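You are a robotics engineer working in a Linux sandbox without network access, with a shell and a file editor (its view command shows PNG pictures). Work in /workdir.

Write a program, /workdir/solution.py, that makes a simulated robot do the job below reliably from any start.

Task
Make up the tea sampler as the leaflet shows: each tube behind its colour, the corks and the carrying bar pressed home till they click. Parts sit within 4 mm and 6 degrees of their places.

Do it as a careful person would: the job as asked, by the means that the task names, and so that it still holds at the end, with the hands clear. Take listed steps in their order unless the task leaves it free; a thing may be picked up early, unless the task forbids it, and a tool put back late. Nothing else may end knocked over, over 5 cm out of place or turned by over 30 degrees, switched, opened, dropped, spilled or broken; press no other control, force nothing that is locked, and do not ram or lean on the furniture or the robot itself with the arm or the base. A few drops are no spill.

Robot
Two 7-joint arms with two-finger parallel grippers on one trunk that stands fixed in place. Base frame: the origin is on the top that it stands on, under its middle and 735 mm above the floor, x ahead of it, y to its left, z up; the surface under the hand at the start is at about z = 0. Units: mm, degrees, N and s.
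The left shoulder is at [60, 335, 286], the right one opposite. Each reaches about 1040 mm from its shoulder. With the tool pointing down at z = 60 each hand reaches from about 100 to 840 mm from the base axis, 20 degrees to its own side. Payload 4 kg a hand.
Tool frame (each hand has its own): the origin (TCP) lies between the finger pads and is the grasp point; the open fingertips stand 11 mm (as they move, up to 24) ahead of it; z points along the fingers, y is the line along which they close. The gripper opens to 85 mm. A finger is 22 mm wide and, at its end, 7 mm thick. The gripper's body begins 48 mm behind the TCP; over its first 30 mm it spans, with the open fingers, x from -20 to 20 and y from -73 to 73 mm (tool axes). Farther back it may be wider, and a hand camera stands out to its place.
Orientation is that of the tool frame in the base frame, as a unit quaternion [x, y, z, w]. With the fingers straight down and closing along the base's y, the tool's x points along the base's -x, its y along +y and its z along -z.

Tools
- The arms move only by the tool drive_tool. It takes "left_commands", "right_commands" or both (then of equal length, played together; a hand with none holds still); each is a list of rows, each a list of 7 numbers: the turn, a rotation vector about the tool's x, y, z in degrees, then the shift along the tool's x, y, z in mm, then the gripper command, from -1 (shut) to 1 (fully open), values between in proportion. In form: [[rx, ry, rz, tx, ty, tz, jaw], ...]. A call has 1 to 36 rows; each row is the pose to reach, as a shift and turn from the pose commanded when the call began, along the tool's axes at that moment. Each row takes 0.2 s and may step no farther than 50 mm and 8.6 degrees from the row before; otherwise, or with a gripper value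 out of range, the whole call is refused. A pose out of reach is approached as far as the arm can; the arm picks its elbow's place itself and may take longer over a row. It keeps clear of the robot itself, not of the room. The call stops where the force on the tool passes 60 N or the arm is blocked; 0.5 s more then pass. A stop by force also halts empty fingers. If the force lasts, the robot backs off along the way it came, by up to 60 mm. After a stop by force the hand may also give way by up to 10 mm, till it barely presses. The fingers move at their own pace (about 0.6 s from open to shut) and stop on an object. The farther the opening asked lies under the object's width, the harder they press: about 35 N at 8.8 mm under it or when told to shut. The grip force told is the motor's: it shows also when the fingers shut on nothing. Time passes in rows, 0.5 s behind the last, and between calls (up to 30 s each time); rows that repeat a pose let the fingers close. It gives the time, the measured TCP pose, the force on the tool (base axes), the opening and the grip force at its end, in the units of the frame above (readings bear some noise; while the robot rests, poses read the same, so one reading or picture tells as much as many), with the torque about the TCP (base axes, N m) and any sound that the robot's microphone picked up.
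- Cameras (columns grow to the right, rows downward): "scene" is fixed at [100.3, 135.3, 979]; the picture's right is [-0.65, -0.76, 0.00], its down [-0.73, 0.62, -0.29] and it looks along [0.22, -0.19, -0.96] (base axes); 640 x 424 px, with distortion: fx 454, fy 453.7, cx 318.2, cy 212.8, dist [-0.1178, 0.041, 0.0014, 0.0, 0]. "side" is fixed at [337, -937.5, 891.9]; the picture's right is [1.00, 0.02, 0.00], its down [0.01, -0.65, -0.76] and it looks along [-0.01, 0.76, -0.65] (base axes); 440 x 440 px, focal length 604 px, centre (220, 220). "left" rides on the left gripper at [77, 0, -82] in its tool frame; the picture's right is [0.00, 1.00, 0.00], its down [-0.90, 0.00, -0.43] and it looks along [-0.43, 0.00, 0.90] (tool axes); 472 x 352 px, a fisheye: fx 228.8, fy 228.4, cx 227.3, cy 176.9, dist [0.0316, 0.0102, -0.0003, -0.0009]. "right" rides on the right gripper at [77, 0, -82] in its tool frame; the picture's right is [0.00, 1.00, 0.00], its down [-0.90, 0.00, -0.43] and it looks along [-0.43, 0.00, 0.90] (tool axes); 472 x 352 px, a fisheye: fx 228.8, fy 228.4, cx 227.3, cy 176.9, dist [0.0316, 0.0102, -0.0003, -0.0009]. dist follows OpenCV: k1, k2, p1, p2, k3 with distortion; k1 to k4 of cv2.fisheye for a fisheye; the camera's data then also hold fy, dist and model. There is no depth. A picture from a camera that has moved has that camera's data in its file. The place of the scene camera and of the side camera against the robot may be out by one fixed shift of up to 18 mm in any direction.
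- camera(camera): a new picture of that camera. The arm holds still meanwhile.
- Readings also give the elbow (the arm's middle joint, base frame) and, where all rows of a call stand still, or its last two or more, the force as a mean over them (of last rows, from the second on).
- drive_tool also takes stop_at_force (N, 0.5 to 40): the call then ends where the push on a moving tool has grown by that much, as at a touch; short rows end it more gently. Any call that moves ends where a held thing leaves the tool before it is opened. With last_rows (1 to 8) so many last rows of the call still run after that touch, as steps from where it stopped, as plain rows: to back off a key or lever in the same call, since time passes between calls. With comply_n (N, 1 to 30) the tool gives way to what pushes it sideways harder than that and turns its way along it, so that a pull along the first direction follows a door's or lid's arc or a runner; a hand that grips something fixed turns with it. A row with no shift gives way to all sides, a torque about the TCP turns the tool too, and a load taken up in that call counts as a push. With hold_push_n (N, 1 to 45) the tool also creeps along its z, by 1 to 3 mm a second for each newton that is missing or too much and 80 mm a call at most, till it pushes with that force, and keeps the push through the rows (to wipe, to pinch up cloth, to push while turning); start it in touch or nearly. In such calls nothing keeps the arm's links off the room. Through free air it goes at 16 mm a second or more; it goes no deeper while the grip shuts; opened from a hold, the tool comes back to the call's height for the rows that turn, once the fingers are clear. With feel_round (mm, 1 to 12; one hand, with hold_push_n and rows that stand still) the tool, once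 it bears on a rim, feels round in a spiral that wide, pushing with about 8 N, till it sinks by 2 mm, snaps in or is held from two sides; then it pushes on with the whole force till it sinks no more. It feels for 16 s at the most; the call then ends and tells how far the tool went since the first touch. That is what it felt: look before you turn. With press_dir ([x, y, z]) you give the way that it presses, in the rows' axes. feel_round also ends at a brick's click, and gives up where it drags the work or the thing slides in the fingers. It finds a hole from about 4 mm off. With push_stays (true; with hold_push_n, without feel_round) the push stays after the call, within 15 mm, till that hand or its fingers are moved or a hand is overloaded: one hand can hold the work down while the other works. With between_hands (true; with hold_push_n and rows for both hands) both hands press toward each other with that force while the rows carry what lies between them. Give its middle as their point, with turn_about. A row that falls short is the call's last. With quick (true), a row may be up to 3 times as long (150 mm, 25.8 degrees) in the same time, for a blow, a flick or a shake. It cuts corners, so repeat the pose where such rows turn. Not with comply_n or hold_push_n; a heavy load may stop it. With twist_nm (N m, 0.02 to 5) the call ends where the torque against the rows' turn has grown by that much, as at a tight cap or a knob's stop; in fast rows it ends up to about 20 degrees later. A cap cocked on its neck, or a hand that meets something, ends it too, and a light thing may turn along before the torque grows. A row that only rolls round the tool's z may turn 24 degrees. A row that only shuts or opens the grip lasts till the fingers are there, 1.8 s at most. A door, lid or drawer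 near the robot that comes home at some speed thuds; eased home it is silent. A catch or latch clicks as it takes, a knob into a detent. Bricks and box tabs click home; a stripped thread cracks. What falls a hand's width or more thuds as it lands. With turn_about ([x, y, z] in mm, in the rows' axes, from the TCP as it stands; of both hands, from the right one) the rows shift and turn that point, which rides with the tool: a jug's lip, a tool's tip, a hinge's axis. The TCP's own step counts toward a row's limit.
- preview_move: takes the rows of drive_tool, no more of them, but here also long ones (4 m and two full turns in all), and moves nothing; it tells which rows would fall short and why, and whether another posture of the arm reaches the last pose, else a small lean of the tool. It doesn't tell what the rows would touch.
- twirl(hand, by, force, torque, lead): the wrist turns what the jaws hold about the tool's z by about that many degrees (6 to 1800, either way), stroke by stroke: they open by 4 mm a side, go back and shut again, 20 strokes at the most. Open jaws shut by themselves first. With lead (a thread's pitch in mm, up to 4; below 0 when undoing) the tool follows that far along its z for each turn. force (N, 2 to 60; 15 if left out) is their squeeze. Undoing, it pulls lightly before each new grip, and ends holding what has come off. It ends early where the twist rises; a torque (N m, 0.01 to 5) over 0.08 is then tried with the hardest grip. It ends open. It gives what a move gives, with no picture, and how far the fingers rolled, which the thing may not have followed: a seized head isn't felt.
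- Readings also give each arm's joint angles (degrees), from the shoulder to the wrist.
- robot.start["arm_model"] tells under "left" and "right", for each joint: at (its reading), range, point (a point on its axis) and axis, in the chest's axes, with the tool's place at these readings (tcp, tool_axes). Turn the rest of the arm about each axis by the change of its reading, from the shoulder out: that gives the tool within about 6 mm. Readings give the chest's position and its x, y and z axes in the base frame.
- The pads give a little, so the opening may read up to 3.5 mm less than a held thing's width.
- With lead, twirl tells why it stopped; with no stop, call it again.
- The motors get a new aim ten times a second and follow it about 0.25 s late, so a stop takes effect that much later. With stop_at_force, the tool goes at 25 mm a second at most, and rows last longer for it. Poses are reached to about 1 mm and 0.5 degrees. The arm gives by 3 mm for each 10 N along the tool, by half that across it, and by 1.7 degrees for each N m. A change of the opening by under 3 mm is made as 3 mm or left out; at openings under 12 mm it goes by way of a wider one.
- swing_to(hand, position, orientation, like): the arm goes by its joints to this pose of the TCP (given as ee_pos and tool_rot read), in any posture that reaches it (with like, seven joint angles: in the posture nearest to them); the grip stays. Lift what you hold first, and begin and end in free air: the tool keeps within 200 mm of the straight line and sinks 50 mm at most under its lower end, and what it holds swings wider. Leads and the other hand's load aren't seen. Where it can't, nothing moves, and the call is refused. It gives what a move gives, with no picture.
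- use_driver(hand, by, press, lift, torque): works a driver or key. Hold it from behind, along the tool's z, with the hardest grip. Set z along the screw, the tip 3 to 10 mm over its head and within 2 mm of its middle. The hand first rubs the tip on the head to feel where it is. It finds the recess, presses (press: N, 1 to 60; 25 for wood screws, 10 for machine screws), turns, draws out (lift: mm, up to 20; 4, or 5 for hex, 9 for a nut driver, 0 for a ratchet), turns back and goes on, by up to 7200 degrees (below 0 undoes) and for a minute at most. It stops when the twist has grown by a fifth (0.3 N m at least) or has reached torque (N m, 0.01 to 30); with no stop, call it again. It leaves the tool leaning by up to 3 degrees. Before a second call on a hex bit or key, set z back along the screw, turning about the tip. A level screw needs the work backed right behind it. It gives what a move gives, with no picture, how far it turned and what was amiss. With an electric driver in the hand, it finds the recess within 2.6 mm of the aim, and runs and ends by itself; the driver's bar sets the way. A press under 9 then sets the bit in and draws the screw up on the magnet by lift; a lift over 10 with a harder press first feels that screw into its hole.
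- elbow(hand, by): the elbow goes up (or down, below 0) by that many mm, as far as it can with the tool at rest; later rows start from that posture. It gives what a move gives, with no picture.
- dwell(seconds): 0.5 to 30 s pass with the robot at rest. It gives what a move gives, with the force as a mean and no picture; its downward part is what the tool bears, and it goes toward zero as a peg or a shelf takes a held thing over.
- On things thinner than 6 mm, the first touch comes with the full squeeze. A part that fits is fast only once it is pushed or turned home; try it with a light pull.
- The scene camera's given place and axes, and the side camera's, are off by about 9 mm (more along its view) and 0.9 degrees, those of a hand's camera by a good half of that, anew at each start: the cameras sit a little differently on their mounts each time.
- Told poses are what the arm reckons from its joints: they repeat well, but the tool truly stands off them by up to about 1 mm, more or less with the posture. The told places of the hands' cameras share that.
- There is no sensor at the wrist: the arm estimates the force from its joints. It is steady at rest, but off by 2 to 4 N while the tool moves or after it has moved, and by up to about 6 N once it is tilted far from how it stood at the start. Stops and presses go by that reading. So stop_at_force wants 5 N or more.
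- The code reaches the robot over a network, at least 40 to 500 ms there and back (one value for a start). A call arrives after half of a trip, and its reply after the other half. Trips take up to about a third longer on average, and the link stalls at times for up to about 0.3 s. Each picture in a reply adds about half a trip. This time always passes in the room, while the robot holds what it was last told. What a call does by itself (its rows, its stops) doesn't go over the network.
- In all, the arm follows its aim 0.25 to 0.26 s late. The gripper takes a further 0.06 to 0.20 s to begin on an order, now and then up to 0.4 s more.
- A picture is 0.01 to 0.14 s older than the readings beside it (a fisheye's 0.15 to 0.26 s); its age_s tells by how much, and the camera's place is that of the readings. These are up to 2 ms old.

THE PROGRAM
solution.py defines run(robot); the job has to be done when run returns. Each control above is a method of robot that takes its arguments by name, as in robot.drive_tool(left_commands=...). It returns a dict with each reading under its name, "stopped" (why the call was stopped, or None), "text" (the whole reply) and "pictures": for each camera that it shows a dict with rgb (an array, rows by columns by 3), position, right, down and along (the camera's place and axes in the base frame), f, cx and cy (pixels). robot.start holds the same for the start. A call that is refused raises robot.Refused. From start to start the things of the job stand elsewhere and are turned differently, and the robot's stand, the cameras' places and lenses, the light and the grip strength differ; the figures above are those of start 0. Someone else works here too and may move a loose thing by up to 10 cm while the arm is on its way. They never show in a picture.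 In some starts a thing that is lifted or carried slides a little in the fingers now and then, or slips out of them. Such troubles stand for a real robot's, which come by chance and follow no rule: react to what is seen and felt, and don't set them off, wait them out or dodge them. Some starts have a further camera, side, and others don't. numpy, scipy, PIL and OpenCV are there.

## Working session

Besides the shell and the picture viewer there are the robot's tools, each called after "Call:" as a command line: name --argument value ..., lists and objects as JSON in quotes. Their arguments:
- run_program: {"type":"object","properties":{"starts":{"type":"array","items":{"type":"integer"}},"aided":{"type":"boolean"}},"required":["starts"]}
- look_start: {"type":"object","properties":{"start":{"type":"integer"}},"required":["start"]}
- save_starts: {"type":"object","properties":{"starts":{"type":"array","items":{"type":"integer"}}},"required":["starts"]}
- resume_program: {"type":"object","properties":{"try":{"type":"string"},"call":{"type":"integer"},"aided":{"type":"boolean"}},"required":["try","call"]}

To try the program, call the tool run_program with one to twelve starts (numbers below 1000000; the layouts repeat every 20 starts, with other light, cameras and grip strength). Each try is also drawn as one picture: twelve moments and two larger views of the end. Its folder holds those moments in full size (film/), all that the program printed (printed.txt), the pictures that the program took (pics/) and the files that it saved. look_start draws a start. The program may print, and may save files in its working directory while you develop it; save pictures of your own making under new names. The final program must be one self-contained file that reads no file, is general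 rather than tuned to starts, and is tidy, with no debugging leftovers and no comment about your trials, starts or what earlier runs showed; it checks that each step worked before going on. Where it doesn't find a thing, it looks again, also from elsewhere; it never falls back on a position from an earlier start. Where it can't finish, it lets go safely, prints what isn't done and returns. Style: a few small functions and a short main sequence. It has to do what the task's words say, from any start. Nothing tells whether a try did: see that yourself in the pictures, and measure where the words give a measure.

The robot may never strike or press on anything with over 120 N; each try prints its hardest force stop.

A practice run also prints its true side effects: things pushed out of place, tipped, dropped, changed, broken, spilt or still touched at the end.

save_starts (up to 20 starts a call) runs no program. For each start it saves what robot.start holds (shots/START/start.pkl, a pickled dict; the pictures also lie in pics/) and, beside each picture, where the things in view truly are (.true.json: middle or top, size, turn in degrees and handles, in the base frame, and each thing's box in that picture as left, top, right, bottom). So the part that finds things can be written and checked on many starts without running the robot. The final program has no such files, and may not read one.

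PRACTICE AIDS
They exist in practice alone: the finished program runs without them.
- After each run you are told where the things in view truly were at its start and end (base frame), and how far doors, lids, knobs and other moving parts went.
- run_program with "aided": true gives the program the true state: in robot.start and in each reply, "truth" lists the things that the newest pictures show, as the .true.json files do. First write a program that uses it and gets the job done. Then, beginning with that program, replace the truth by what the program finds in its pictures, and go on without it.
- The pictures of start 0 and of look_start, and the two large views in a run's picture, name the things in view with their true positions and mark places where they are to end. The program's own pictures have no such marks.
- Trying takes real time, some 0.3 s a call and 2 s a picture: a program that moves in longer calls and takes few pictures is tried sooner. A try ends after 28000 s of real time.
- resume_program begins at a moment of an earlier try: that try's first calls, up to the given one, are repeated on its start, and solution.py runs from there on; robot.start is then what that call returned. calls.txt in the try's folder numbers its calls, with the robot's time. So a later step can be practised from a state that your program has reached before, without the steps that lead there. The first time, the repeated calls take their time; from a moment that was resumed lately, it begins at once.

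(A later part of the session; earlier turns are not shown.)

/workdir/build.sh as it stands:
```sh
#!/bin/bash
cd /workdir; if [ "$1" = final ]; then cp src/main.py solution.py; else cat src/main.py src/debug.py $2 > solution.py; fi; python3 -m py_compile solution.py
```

Call:
run_program --starts '[166,167,168,169,170,171,172,173,174,175,176,177]' --aided false

```text
start 166: the program ran to its end; ended at 648 s after 345 calls; force stops 0; side effects: none; picture: runs/050_start166/film.png
truly, at the start (base frame, mm): hole plate middle [311.0, -54.0, 21.0], turned -90.0 degrees; green tea tube middle [291.0, 146.0, 57.0], turned -90.0 degrees; yellow tea tube middle [291.0, 266.0, 57.0], turned -90.0 degrees; red tea tube middle [391.0, 176.0, 57.0], turned -90.0 degrees; blue tea tube middle [291.0, 206.0, 57.0], turned -90.0 degrees; white tea tube middle [391.0, 236.0, 57.0], turned -90.0 degrees; cork middle [301.0, -254.0, 22.0], turned -90.0 degrees; cork middle [316.0, -316.0, 22.0], turned -94.0 degrees; cork middle [301.0, -374.0, 22.0], turned -90.0 degrees; cork middle [378.0, -295.0, 22.0], turned 24.0 degrees; cork middle [381.0, -344.0, 22.0], turned -90.0 degrees; carrying bar middle [241.0, -54.0, 26.0], turned -90.0 degrees; sampler rack middle [414.0, -54.0, 79.0], turned -90.0 degrees; sampler work board middle [351.0, -54.0, 16.0], turned -90.0 degrees; sampler leaflet middle [622.0, -205.0, 133.0], turned -91.0 degrees
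truly, at the end (base frame, mm): hole plate middle [421.0, -53.0, 71.0], turned -90.0 degrees; green tea tube middle [421.0, 33.0, 75.0], turned -90.0 degrees; yellow tea tube middle [420.0, -11.0, 75.0], turned -90.0 degrees; red tea tube middle [421.0, -53.0, 75.0], turned -90.0 degrees; blue tea tube middle [421.0, -97.0, 75.0], turned -90.0 degrees; white tea tube middle [422.0, -140.0, 75.0], turned -90.0 degrees; cork middle [422.0, -140.0, 123.0], turned -90.0 degrees; cork middle [420.0, -11.0, 123.0], turned -94.0 degrees; cork middle [421.0, 33.0, 123.0], turned -90.0 degrees; cork middle [421.0, -97.0, 123.0], turned 25.0 degrees; cork middle [421.0, -53.0, 123.0], turned -90.0 degrees; carrying bar middle [421.0, -54.0, 147.0], turned -90.0 degrees; sampler leaflet middle [622.0, -205.0, 133.0], turned -91.0 degrees; sampler work board middle [351.0, -54.0, 16.0], turned -90.0 degrees; sampler rack middle [414.0, -54.0, 79.0], turned -90.0 degrees
All parts are in their places.

start 167: the program ran to its end; ended at 616 s after 356 calls; force stops 0; side effects: none; picture: runs/050_start167/film.png
truly, at the start (base frame, mm): hole plate middle [311.0, -4.0, 21.0], turned -90.0 degrees; green tea tube middle [291.0, 196.0, 57.0], turned -90.0 degrees; yellow tea tube middle [291.0, 316.0, 57.0], turned -90.0 degrees; red tea tube middle [391.0, 226.0, 57.0], turned -90.0 degrees; blue tea tube middle [291.0, 256.0, 57.0], turned -90.0 degrees; white tea tube middle [391.0, 286.0, 57.0], turned -90.0 degrees; cork middle [303.0, -187.0, 22.0], turned -71.0 degrees; cork middle [320.0, -257.0, 22.0], turned -145.0 degrees; cork middle [301.0, -324.0, 22.0], turned -90.0 degrees; cork middle [381.0, -234.0, 22.0], turned -90.0 degrees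; cork middle [381.0, -294.0, 22.0], turned -90.0 degrees; carrying bar middle [241.0, -4.0, 26.0], turned -90.0 degrees; sampler leaflet middle [616.0, -124.0, 133.0], turned -90.0 degrees; sampler rack middle [413.0, -4.0, 79.0], turned -90.0 degrees; sampler work board middle [351.0, -4.0, 16.0], turned -90.0 degrees
truly, at the end (base frame, mm): hole plate middle [422.0, -4.0, 71.0], turned -90.0 degrees; green tea tube middle [422.0, 82.0, 75.0], turned -90.0 degrees; yellow tea tube middle [422.0, 39.0, 75.0], turned -90.0 degrees; red tea tube middle [422.0, -4.0, 75.0], turned -90.0 degrees; blue tea tube middle [422.0, -47.0, 75.0], turned -90.0 degrees; white tea tube middle [422.0, -90.0, 75.0], turned -80.0 degrees; cork middle [422.0, -47.0, 123.0], turned -71.0 degrees; cork middle [422.0, -4.0, 123.0], turned -145.0 degrees; cork middle [422.0, 82.0, 123.0], turned -90.0 degrees; cork middle [422.0, -90.0, 123.0], turned -90.0 degrees; cork middle [422.0, 39.0, 123.0], turned -89.0 degrees; carrying bar middle [421.0, -4.0, 147.0], turned -90.0 degrees; sampler leaflet middle [616.0, -124.0, 133.0], turned -90.0 degrees; sampler work board middle [351.0, -4.0, 16.0], turned -90.0 degrees; sampler rack middle [414.0, -4.0, 79.0], turned -90.0 degrees
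All parts are in their places.

start 168: the program ran to its end; ended at 644 s after 348 calls; force stops 0; side effects: none; picture: runs/050_start168/film.png
truly, at the start (base frame, mm): hole plate middle [261.0, 63.0, 21.0], turned 99.0 degrees; green tea tube middle [241.0, 246.0, 57.0], turned -90.0 degrees; yellow tea tube middle [241.0, 366.0, 57.0], turned -90.0 degrees; red tea tube middle [341.0, 276.0, 57.0], turned -90.0 degrees; blue tea tube middle [241.0, 306.0, 57.0], turned -90.0 degrees; white tea tube middle [341.0, 336.0, 57.0], turned -90.0 degrees; cork middle [251.0, -154.0, 22.0], turned -90.0 degrees; cork middle [251.0, -214.0, 22.0], turned -90.0 degrees; cork middle [251.0, -274.0, 22.0], turned -90.0 degrees; cork middle [331.0, -184.0, 22.0], turned -90.0 degrees; cork middle [331.0, -244.0, 22.0], turned -90.0 degrees; carrying bar middle [191.0, 46.0, 26.0], turned -90.0 degrees; sampler leaflet middle [567.0, -100.0, 133.0], turned -91.0 degrees; sampler rack middle [364.0, 46.0, 79.0], turned -90.0 degrees; sampler work board middle [301.0, 46.0, 16.0], turned -90.0 degrees
truly, at the end (base frame, mm): hole plate middle [371.0, 46.0, 71.0], turned 90.0 degrees; green tea tube middle [372.0, 132.0, 75.0], turned -90.0 degrees; yellow tea tube middle [372.0, 89.0, 75.0], turned -90.0 degrees; red tea tube middle [371.0, 46.0, 75.0], turned -90.0 degrees; blue tea tube middle [372.0, 3.0, 75.0], turned -90.0 degrees; white tea tube middle [372.0, -40.0, 75.0], turned -90.0 degrees; cork middle [372.0, 3.0, 123.0], turned -90.0 degrees; cork middle [371.0, 46.0, 123.0], turned -165.0 degrees; cork middle [372.0, 132.0, 123.0], turned -165.0 degrees; cork middle [372.0, -40.0, 123.0], turned -90.0 degrees; cork middle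 [372.0, 89.0, 123.0], turned -90.0 degrees; carrying bar middle [371.0, 46.0, 147.0], turned -90.0 degrees; sampler leaflet middle [567.0, -100.0, 133.0], turned -91.0 degrees; sampler work board middle [301.0, 46.0, 16.0], turned -90.0 degrees; sampler rack middle [364.0, 46.0, 79.0], turned -90.0 degrees
All parts are in their places.

start 169: the program ran to its end; ended at 572 s after 344 calls; force stops 0; side effects: none; picture: runs/050_start169/film.png
truly, at the start (base frame, mm): hole plate middle [261.0, 46.0, 21.0], turned -90.0 degrees; green tea tube middle [241.0, 246.0, 57.0], turned -90.0 degrees; yellow tea tube middle [241.0, 366.0, 57.0], turned -90.0 degrees; red tea tube middle [341.0, 276.0, 57.0], turned -90.0 degrees; blue tea tube middle [241.0, 306.0, 57.0], turned -90.0 degrees; white tea tube middle [341.0, 336.0, 57.0], turned -90.0 degrees; cork middle [251.0, -154.0, 22.0], turned -90.0 degrees; cork middle [259.0, -214.0, 22.0], turned -33.0 degrees; cork middle [251.0, -274.0, 22.0], turned -90.0 degrees; cork middle [331.0, -184.0, 22.0], turned -90.0 degrees; cork middle [341.0, -235.0, 22.0], turned -87.0 degrees; carrying bar middle [191.0, 46.0, 26.0], turned -90.0 degrees; sampler leaflet middle [566.0, -74.0, 133.0], turned -90.0 degrees; sampler rack middle [364.0, 46.0, 79.0], turned -90.0 degrees; sampler work board middle [301.0, 46.0, 16.0], turned -90.0 degrees
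truly, at the end (base frame, mm): hole plate middle [371.0, 46.0, 71.0], turned -90.0 degrees; green tea tube middle [371.0, 131.0, 75.0], turned -79.0 degrees; yellow tea tube middle [371.0, 88.0, 75.0], turned -90.0 degrees; red tea tube middle [370.0, 46.0, 75.0], turned -90.0 degrees; blue tea tube middle [371.0, 2.0, 75.0], turned -87.0 degrees; white tea tube middle [371.0, -41.0, 75.0], turned -82.0 degrees; cork middle [371.0, 2.0, 123.0], turned -90.0 degrees; cork middle [371.0, 88.0, 123.0], turned -78.0 degrees; cork middle [371.0, 131.0, 123.0], turned -135.0 degrees; cork middle [371.0, -41.0, 123.0], turned -89.0 degrees; cork middle [370.0, 46.0, 123.0], turned -87.0 degrees; carrying bar middle [371.0, 46.0, 147.0], turned -90.0 degrees; sampler leaflet middle [566.0, -74.0, 133.0], turned -90.0 degrees; sampler work board middle [301.0, 46.0, 16.0], turned -90.0 degrees; sampler rack middle [364.0, 46.0, 79.0], turned -90.0 degrees
All parts are in their places.

start 170: the program ran to its end; ended at 754 s after 356 calls; force stops 0; side effects: none; picture: runs/050_start170/film.png
truly, at the start (base frame, mm): hole plate middle [311.0, -104.0, 21.0], turned -90.0 degrees; green tea tube middle [291.0, 96.0, 57.0], turned -90.0 degrees; yellow tea tube middle [291.0, 216.0, 57.0], turned -90.0 degrees; red tea tube middle [391.0, 126.0, 57.0], turned -90.0 degrees; blue tea tube middle [291.0, 156.0, 57.0], turned -90.0 degrees; white tea tube middle [391.0, 186.0, 57.0], turned -90.0 degrees; cork middle [301.0, -304.0, 22.0], turned -90.0 degrees; cork middle [301.0, -364.0, 22.0], turned -90.0 degrees; cork middle [301.0, -424.0, 22.0], turned -90.0 degrees; cork middle [381.0, -334.0, 22.0], turned -90.0 degrees; cork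 middle [381.0, -394.0, 22.0], turned -90.0 degrees; carrying bar middle [241.0, -104.0, 26.0], turned -90.0 degrees; sampler leaflet middle [626.0, -223.0, 133.0], turned -91.0 degrees; sampler rack middle [413.0, -104.0, 79.0], turned -90.0 degrees; sampler work board middle [351.0, -104.0, 16.0], turned -90.0 degrees
truly, at the end (base frame, mm): hole plate middle [421.0, -103.0, 71.0], turned -90.0 degrees; green tea tube middle [422.0, -18.0, 75.0], turned -90.0 degrees; yellow tea tube middle [422.0, -60.0, 75.0], turned -90.0 degrees; red tea tube middle [422.0, -103.0, 75.0], turned -79.0 degrees; blue tea tube middle [422.0, -147.0, 75.0], turned -90.0 degrees; white tea tube middle [421.0, -190.0, 75.0], turned -90.0 degrees; cork middle [422.0, -147.0, 123.0], turned -90.0 degrees; cork middle [422.0, -60.0, 123.0], turned -90.0 degrees; cork middle [422.0, -18.0, 123.0], turned -90.0 degrees; cork middle [421.0, -190.0, 123.0], turned -90.0 degrees; cork middle [422.0, -103.0, 123.0], turned -90.0 degrees; carrying bar middle [421.0, -104.0, 147.0], turned -90.0 degrees; sampler leaflet middle [626.0, -223.0, 133.0], turned -91.0 degrees; sampler work board middle [351.0, -104.0, 16.0], turned -90.0 degrees; sampler rack middle [414.0, -104.0, 79.0], turned -90.0 degrees
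All parts are in their places.

start 171: the program ran to its end; ended at 683 s after 348 calls; force stops 0; side effects: none; picture: runs/050_start171/film.png
truly, at the start (base frame, mm): hole plate middle [263.0, 13.0, 21.0], turned -92.0 degrees; green tea tube middle [241.0, 196.0, 57.0], turned -90.0 degrees; yellow tea tube middle [241.0, 316.0, 57.0], turned -90.0 degrees; red tea tube middle [341.0, 226.0, 57.0], turned -90.0 degrees; blue tea tube middle [241.0, 256.0, 57.0], turned -90.0 degrees; white tea tube middle [341.0, 286.0, 57.0], turned -90.0 degrees; cork middle [236.0, -194.0, 22.0], turned -42.0 degrees; cork middle [251.0, -264.0, 22.0], turned -90.0 degrees; cork middle [251.0, -324.0, 22.0], turned -90.0 degrees; cork middle [331.0, -234.0, 22.0], turned -90.0 degrees; cork middle [331.0, -294.0, 22.0], turned -90.0 degrees; carrying bar middle [191.0, -4.0, 26.0], turned -90.0 degrees; sampler leaflet middle [574.0, -116.0, 133.0], turned -92.0 degrees; sampler rack middle [363.0, -4.0, 79.0], turned -90.0 degrees; sampler work board middle [301.0, -4.0, 16.0], turned -90.0 degrees
truly, at the end (base frame, mm): hole plate middle [371.0, -4.0, 71.0], turned -90.0 degrees; green tea tube middle [371.0, 82.0, 75.0], turned -90.0 degrees; yellow tea tube middle [371.0, 39.0, 75.0], turned -90.0 degrees; red tea tube middle [372.0, -4.0, 75.0], turned -90.0 degrees; blue tea tube middle [371.0, -47.0, 75.0], turned -90.0 degrees; white tea tube middle [371.0, -90.0, 75.0], turned -90.0 degrees; cork middle [371.0, -47.0, 123.0], turned -117.0 degrees; cork middle [372.0, -4.0, 123.0], turned -150.0 degrees; cork middle [371.0, 82.0, 123.0], turned -135.0 degrees; cork middle [371.0, -90.0, 123.0], turned -90.0 degrees; cork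 middle [371.0, 39.0, 123.0], turned -90.0 degrees; carrying bar middle [371.0, -4.0, 147.0], turned -90.0 degrees; sampler leaflet middle [574.0, -116.0, 133.0], turned -92.0 degrees; sampler work board middle [301.0, -4.0, 16.0], turned -90.0 degrees; sampler rack middle [363.0, -4.0, 79.0], turned -90.0 degrees
All parts are in their places.

start 172: the program ran to its end; ended at 552 s after 343 calls; force stops 0; side effects: none; picture: runs/050_start172/film.png
truly, at the start (base frame, mm): hole plate middle [311.0, -4.0, 21.0], turned -90.0 degrees; green tea tube middle [291.0, 196.0, 57.0], turned -90.0 degrees; yellow tea tube middle [291.0, 316.0, 57.0], turned -90.0 degrees; red tea tube middle [391.0, 226.0, 57.0], turned -90.0 degrees; blue tea tube middle [291.0, 256.0, 57.0], turned -90.0 degrees; white tea tube middle [391.0, 286.0, 57.0], turned -90.0 degrees; cork middle [301.0, -204.0, 22.0], turned -90.0 degrees; cork middle [301.0, -264.0, 22.0], turned -90.0 degrees; cork middle [288.0, -308.0, 22.0], turned 1.0 degrees; cork middle [381.0, -234.0, 22.0], turned -90.0 degrees; cork middle [381.0, -294.0, 22.0], turned -90.0 degrees; carrying bar middle [241.0, -4.0, 26.0], turned -90.0 degrees; sampler leaflet middle [623.0, -101.0, 133.0], turned -89.0 degrees; sampler rack middle [413.0, -4.0, 79.0], turned -90.0 degrees; sampler work board middle [351.0, -4.0, 16.0], turned -90.0 degrees
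truly, at the end (base frame, mm): hole plate middle [421.0, -3.0, 71.0], turned -90.0 degrees; green tea tube middle [421.0, 82.0, 75.0], turned -90.0 degrees; yellow tea tube middle [421.0, 39.0, 75.0], turned -90.0 degrees; red tea tube middle [422.0, -4.0, 75.0], turned -90.0 degrees; blue tea tube middle [422.0, -47.0, 75.0], turned -90.0 degrees; white tea tube middle [421.0, -89.0, 75.0], turned -90.0 degrees; cork middle [422.0, -47.0, 123.0], turned -90.0 degrees; cork middle [422.0, -4.0, 123.0], turned -90.0 degrees; cork middle [421.0, 82.0, 123.0], turned -28.0 degrees; cork middle [421.0, -89.0, 123.0], turned -90.0 degrees; cork middle [421.0, 39.0, 123.0], turned -90.0 degrees; carrying bar middle [421.0, -4.0, 147.0], turned -90.0 degrees; sampler leaflet middle [623.0, -101.0, 133.0], turned -89.0 degrees; sampler work board middle [351.0, -4.0, 16.0], turned -90.0 degrees; sampler rack middle [414.0, -4.0, 79.0], turned -90.0 degrees
All parts are in their places.

start 173: the program ran to its end; ended at 604 s after 365 calls; force stops 0; side effects: none; picture: runs/050_start173/film.png
truly, at the start (base frame, mm): hole plate middle [311.0, -4.0, 21.0], turned -90.0 degrees; green tea tube middle [291.0, 196.0, 57.0], turned -90.0 degrees; yellow tea tube middle [291.0, 316.0, 57.0], turned -90.0 degrees; red tea tube middle [391.0, 226.0, 57.0], turned -90.0 degrees; blue tea tube middle [291.0, 256.0, 57.0], turned -90.0 degrees; white tea tube middle [391.0, 286.0, 57.0], turned -90.0 degrees; cork middle [301.0, -204.0, 22.0], turned -90.0 degrees; cork middle [301.0, -264.0, 22.0], turned -90.0 degrees; cork middle [282.0, -326.0, 22.0], turned 99.0 degrees; cork middle [381.0, -234.0, 22.0], turned -90.0 degrees; cork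 middle [365.0, -289.0, 22.0], turned -10.0 degrees; carrying bar middle [241.0, -4.0, 26.0], turned -90.0 degrees; sampler rack middle [414.0, -4.0, 79.0], turned -90.0 degrees; sampler work board middle [351.0, -4.0, 16.0], turned -90.0 degrees; sampler leaflet middle [627.0, -129.0, 133.0], turned -90.0 degrees
truly, at the end (base frame, mm): hole plate middle [422.0, -3.0, 71.0], turned -90.0 degrees; green tea tube middle [421.0, 82.0, 75.0], turned -90.0 degrees; yellow tea tube middle [422.0, 39.0, 75.0], turned -83.0 degrees; red tea tube middle [422.0, -4.0, 75.0], turned -90.0 degrees; blue tea tube middle [422.0, -47.0, 75.0], turned -90.0 degrees; white tea tube middle [422.0, -90.0, 75.0], turned -90.0 degrees; cork middle [422.0, -47.0, 123.0], turned -90.0 degrees; cork middle [422.0, -4.0, 123.0], turned -90.0 degrees; cork middle [421.0, 82.0, 123.0], turned 175.0 degrees; cork middle [422.0, -90.0, 123.0], turned -90.0 degrees; cork middle [422.0, 39.0, 123.0], turned -9.0 degrees; carrying bar middle [421.0, -4.0, 147.0], turned -90.0 degrees; sampler leaflet middle [627.0, -129.0, 133.0], turned -90.0 degrees; sampler work board middle [351.0, -4.0, 16.0], turned -90.0 degrees; sampler rack middle [414.0, -4.0, 79.0], turned -90.0 degrees
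cork: none is in sight
All parts are in their places.

start 174: the program ran to its end; ended at 587 s after 347 calls; force stops 0; side effects: none; picture: runs/050_start174/film.png
truly, at the start (base frame, mm): hole plate middle [311.0, -54.0, 21.0], turned -90.0 degrees; green tea tube middle [291.0, 146.0, 57.0], turned -90.0 degrees; yellow tea tube middle [291.0, 266.0, 57.0], turned -90.0 degrees; red tea tube middle [391.0, 176.0, 57.0], turned -90.0 degrees; blue tea tube middle [291.0, 206.0, 57.0], turned -90.0 degrees; white tea tube middle [391.0, 236.0, 57.0], turned -90.0 degrees; cork middle [291.0, -247.0, 22.0], turned -4.0 degrees; cork middle [301.0, -314.0, 22.0], turned -90.0 degrees; cork middle [301.0, -374.0, 22.0], turned -90.0 degrees; cork middle [381.0, -284.0, 22.0], turned -90.0 degrees; cork middle [381.0, -344.0, 22.0], turned -90.0 degrees; carrying bar middle [241.0, -54.0, 26.0], turned -90.0 degrees; sampler leaflet middle [618.0, -156.0, 133.0], turned -91.0 degrees; sampler rack middle [413.0, -54.0, 79.0], turned -90.0 degrees; sampler work board middle [351.0, -54.0, 16.0], turned -90.0 degrees
truly, at the end (base frame, mm): hole plate middle [421.0, -53.0, 71.0], turned -90.0 degrees; green tea tube middle [421.0, 32.0, 75.0], turned -90.0 degrees; yellow tea tube middle [421.0, -10.0, 75.0], turned -90.0 degrees; red tea tube middle [421.0, -54.0, 75.0], turned -90.0 degrees; blue tea tube middle [421.0, -97.0, 75.0], turned -90.0 degrees; white tea tube middle [421.0, -140.0, 75.0], turned -90.0 degrees; cork middle [421.0, -54.0, 123.0], turned 34.0 degrees; cork middle [421.0, -10.0, 123.0], turned -90.0 degrees; cork middle [421.0, 32.0, 123.0], turned -90.0 degrees; cork middle [421.0, -140.0, 123.0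], turned -90.0 degrees; cork middle [421.0, -97.0, 123.0], turned -90.0 degrees; carrying bar middle [421.0, -54.0, 147.0], turned -90.0 degrees; sampler leaflet middle [618.0, -156.0, 133.0], turned -91.0 degrees; sampler work board middle [351.0, -54.0, 16.0], turned -90.0 degrees; sampler rack middle [414.0, -54.0, 79.0], turned -90.0 degrees
All parts are in their places.

start 175: the program ran to its end; ended at 545 s after 345 calls; force stops 0; side effects: none; picture: runs/050_start175/film.png
truly, at the start (base frame, mm): hole plate middle [311.0, -4.0, 21.0], turned -90.0 degrees; green tea tube middle [291.0, 196.0, 57.0], turned -90.0 degrees; yellow tea tube middle [291.0, 316.0, 57.0], turned -90.0 degrees; red tea tube middle [391.0, 226.0, 57.0], turned -90.0 degrees; blue tea tube middle [291.0, 256.0, 57.0], turned -90.0 degrees; white tea tube middle [391.0, 286.0, 57.0], turned -90.0 degrees; cork middle [301.0, -204.0, 22.0], turned -90.0 degrees; cork middle [301.0, -264.0, 22.0], turned -90.0 degrees; cork middle [306.0, -337.0, 22.0], turned 35.0 degrees; cork middle [381.0, -234.0, 22.0], turned -90.0 degrees; cork middle [381.0, -294.0, 22.0], turned -90.0 degrees; carrying bar middle [241.0, -4.0, 26.0], turned -90.0 degrees; sampler rack middle [413.0, -4.0, 79.0], turned -90.0 degrees; sampler work board middle [351.0, -4.0, 16.0], turned -90.0 degrees; sampler leaflet middle [624.0, -124.0, 133.0], turned -88.0 degrees
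truly, at the end (base frame, mm): hole plate middle [421.0, -3.0, 71.0], turned -90.0 degrees; green tea tube middle [421.0, 82.0, 75.0], turned -90.0 degrees; yellow tea tube middle [420.0, 39.0, 75.0], turned -90.0 degrees; red tea tube middle [422.0, -4.0, 75.0], turned -90.0 degrees; blue tea tube middle [421.0, -47.0, 75.0], turned -90.0 degrees; white tea tube middle [421.0, -90.0, 75.0], turned -90.0 degrees; cork middle [421.0, -90.0, 123.0], turned -90.0 degrees; cork middle [422.0, -4.0, 123.0], turned -90.0 degrees; cork middle [421.0, 82.0, 123.0], turned 35.0 degrees; cork middle [421.0, -47.0, 123.0], turned -90.0 degrees; cork middle [420.0, 39.0, 123.0], turned -90.0 degrees; carrying bar middle [421.0, -4.0, 147.0], turned -90.0 degrees; sampler leaflet middle [624.0, -124.0, 133.0], turned -88.0 degrees; sampler work board middle [351.0, -4.0, 16.0], turned -90.0 degrees; sampler rack middle [414.0, -4.0, 79.0], turned -90.0 degrees
All parts are in their places.

start 176: the program ran to its end; ended at 584 s after 341 calls; force stops 0; side effects: none; picture: runs/050_start176/film.png
truly, at the start (base frame, mm): hole plate middle [311.0, -104.0, 21.0], turned -90.0 degrees; green tea tube middle [291.0, 96.0, 57.0], turned -90.0 degrees; yellow tea tube middle [291.0, 216.0, 57.0], turned -90.0 degrees; red tea tube middle [391.0, 126.0, 57.0], turned -90.0 degrees; blue tea tube middle [291.0, 156.0, 57.0], turned -90.0 degrees; white tea tube middle [391.0, 186.0, 57.0], turned -90.0 degrees; cork middle [297.0, -316.0, 22.0], turned 103.0 degrees; cork middle [301.0, -364.0, 22.0], turned -90.0 degrees; cork middle [301.0, -424.0, 22.0], turned -90.0 degrees; cork middle [381.0, -334.0, 22.0], turned -90.0 degrees; cork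 middle [381.0, -394.0, 22.0], turned -90.0 degrees; carrying bar middle [241.0, -104.0, 26.0], turned -90.0 degrees; sampler rack middle [413.0, -104.0, 79.0], turned -90.0 degrees; sampler leaflet middle [616.0, -224.0, 133.0], turned -90.0 degrees; sampler work board middle [351.0, -104.0, 16.0], turned -90.0 degrees
truly, at the end (base frame, mm): hole plate middle [420.0, -104.0, 71.0], turned -90.0 degrees; green tea tube middle [420.0, -18.0, 75.0], turned -90.0 degrees; yellow tea tube middle [420.0, -62.0, 75.0], turned -90.0 degrees; red tea tube middle [420.0, -105.0, 75.0], turned -90.0 degrees; blue tea tube middle [420.0, -148.0, 75.0], turned -90.0 degrees; white tea tube middle [420.0, -191.0, 75.0], turned -90.0 degrees; cork middle [420.0, -191.0, 123.0], turned 88.0 degrees; cork middle [420.0, -62.0, 123.0], turned -90.0 degrees; cork middle [420.0, -18.0, 123.0], turned -90.0 degrees; cork middle [420.0, -148.0, 123.0], turned -90.0 degrees; cork middle [420.0, -105.0, 123.0], turned -90.0 degrees; carrying bar middle [421.0, -104.0, 147.0], turned -90.0 degrees; sampler leaflet middle [616.0, -224.0, 133.0], turned -90.0 degrees; sampler work board middle [351.0, -104.0, 16.0], turned -90.0 degrees; sampler rack middle [413.0, -104.0, 79.0], turned -90.0 degrees
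All parts are in their places.

start 177: the program ran to its end; ended at 564 s after 344 calls; force stops 0; side effects: none; picture: runs/050_start177/film.png
truly, at the start (base frame, mm): hole plate middle [311.0, -54.0, 21.0], turned -90.0 degrees; green tea tube middle [291.0, 146.0, 57.0], turned -90.0 degrees; yellow tea tube middle [291.0, 266.0, 57.0], turned -90.0 degrees; red tea tube middle [391.0, 176.0, 57.0], turned -90.0 degrees; blue tea tube middle [291.0, 206.0, 57.0], turned -90.0 degrees; white tea tube middle [391.0, 236.0, 57.0], turned -90.0 degrees; cork middle [301.0, -254.0, 22.0], turned -90.0 degrees; cork middle [301.0, -314.0, 22.0], turned -90.0 degrees; cork middle [319.0, -392.0, 22.0], turned 149.0 degrees; cork middle [397.0, -282.0, 22.0], turned 87.0 degrees; cork middle [388.0, -356.0, 22.0], turned -132.0 degrees; carrying bar middle [241.0, -54.0, 26.0], turned -90.0 degrees; sampler rack middle [414.0, -54.0, 79.0], turned -90.0 degrees; sampler work board middle [351.0, -54.0, 16.0], turned -90.0 degrees; sampler leaflet middle [629.0, -171.0, 133.0], turned -89.0 degrees
truly, at the end (base frame, mm): hole plate middle [422.0, -53.0, 71.0], turned -90.0 degrees; green tea tube middle [422.0, 33.0, 75.0], turned -90.0 degrees; yellow tea tube middle [422.0, -10.0, 75.0], turned -90.0 degrees; red tea tube middle [422.0, -53.0, 75.0], turned -90.0 degrees; blue tea tube middle [422.0, -96.0, 75.0], turned -90.0 degrees; white tea tube middle [422.0, -140.0, 75.0], turned -90.0 degrees; cork middle [422.0, -140.0, 123.0], turned -90.0 degrees; cork middle [422.0, -10.0, 123.0], turned -105.0 degrees; cork middle [422.0, 33.0, 123.0], turned 150.0 degrees; cork middle [422.0, -96.0, 123.0], turned 72.0 degrees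; cork middle [422.0, -53.0, 123.0], turned -133.0 degrees; carrying bar middle [421.0, -54.0, 147.0], turned -90.0 degrees; sampler leaflet middle [629.0, -171.0, 133.0], turned -89.0 degrees; sampler work board middle [351.0, -54.0, 16.0], turned -90.0 degrees; sampler rack middle [414.0, -54.0, 79.0], turned -90.0 degrees
All parts are in their places.
```

```bash
cd /workdir; python3 summ.py runs/050* | sed 's/ \[[-0-9. ]*\] |/|/g' | cut -c1-420
```

```text
050_start166 
050_start167 RIM cork [-0.04 0.72 0.33] 
050_start168 
050_start169 SLID tube[0.0, 0.0, -2.6, 0.0, -0.0, 0.0]
050_start170 RIM cork|SLID cork[0.0, -0.0, 2.4, 0.0, -0.0, -0.0]
050_start171 
050_start172 
050_start173 SLID hole plate[0.1, -0.1, -6.2, -0.3, 0.0, -0.4]|RIM cork|cork: none is in sight
050_start174 SLID cork[0.3, 0.0, 2.2, 0.0, -0.0, 0.0]
050_start175 SLID tube[0.4, -0.0, -3.9, 0.0, 0.0, 0.0]
050_start176 SLID cork[0.7, -0.0, 2.2, -0.0, -0.0, 0.0]
050_start177 
```

```bash
cd /workdir; ./build.sh final; cmp solution.py src/main.py && echo same; grep -n "print(" solution.py; grep -nE "#" solution.py | grep -v -- "-----" | cut -c1-150
```

```text
same
790:        print(f"{part.name}: {setback}")
795:        print(f"Not sure: a {part.name} is in its place and was pressed, but didn't click.")
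825:        print("All parts are in their places.")
827:        print(f"Stopped ({setback}). Not done: {', '.join(part.name for _, part, _ in to_do)}.")
15:# The kit. A part's frame lies in the middle of its top, with y along its length; the rack's
16:# lies in its middle pocket, with the labels toward -x.
20:BASE, ROW = (-7.3, 42.5, 135.0), (0.0, 0.0, POST_Y)     # blocks: middle x, half width, half length
21:FRONT, NEAR, LEFT, RIGHT = (-110, 0), (-170, 0), (-80, 260), (-80, -265)    # areas of the board
22:WALL_X = 17.6           # the middle of the plate's wall beside a hole
23:FINGER_REACH = 23.0     # the fingertips stand this far beyond the TCP
24:CLEAR_Z = 200.0         # an empty hand passes over everything at this height
25:SWING_Z = 240.0         # and at this one it may also sink, as when the arm changes its posture
26:LEAST_REACH = 250.0     # the elbow can't fold the wrist nearer to the shoulder
132:# match: the least score that counts as seen. width, opening: of the fingers on it and round it.
133:# depth: from top to foot. grip: the TCP above the top. rest_z, seat_z: the top as laid out and
134:# when home. entry_z: where the foot meets its place. areas: where to look, the likeliest first.
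141:# Other holds, for parts that have fallen.
142:PLATE_BY_WALL = PLATE._replace(width=9.5, opening=24)      # one finger goes into the middle hole
```

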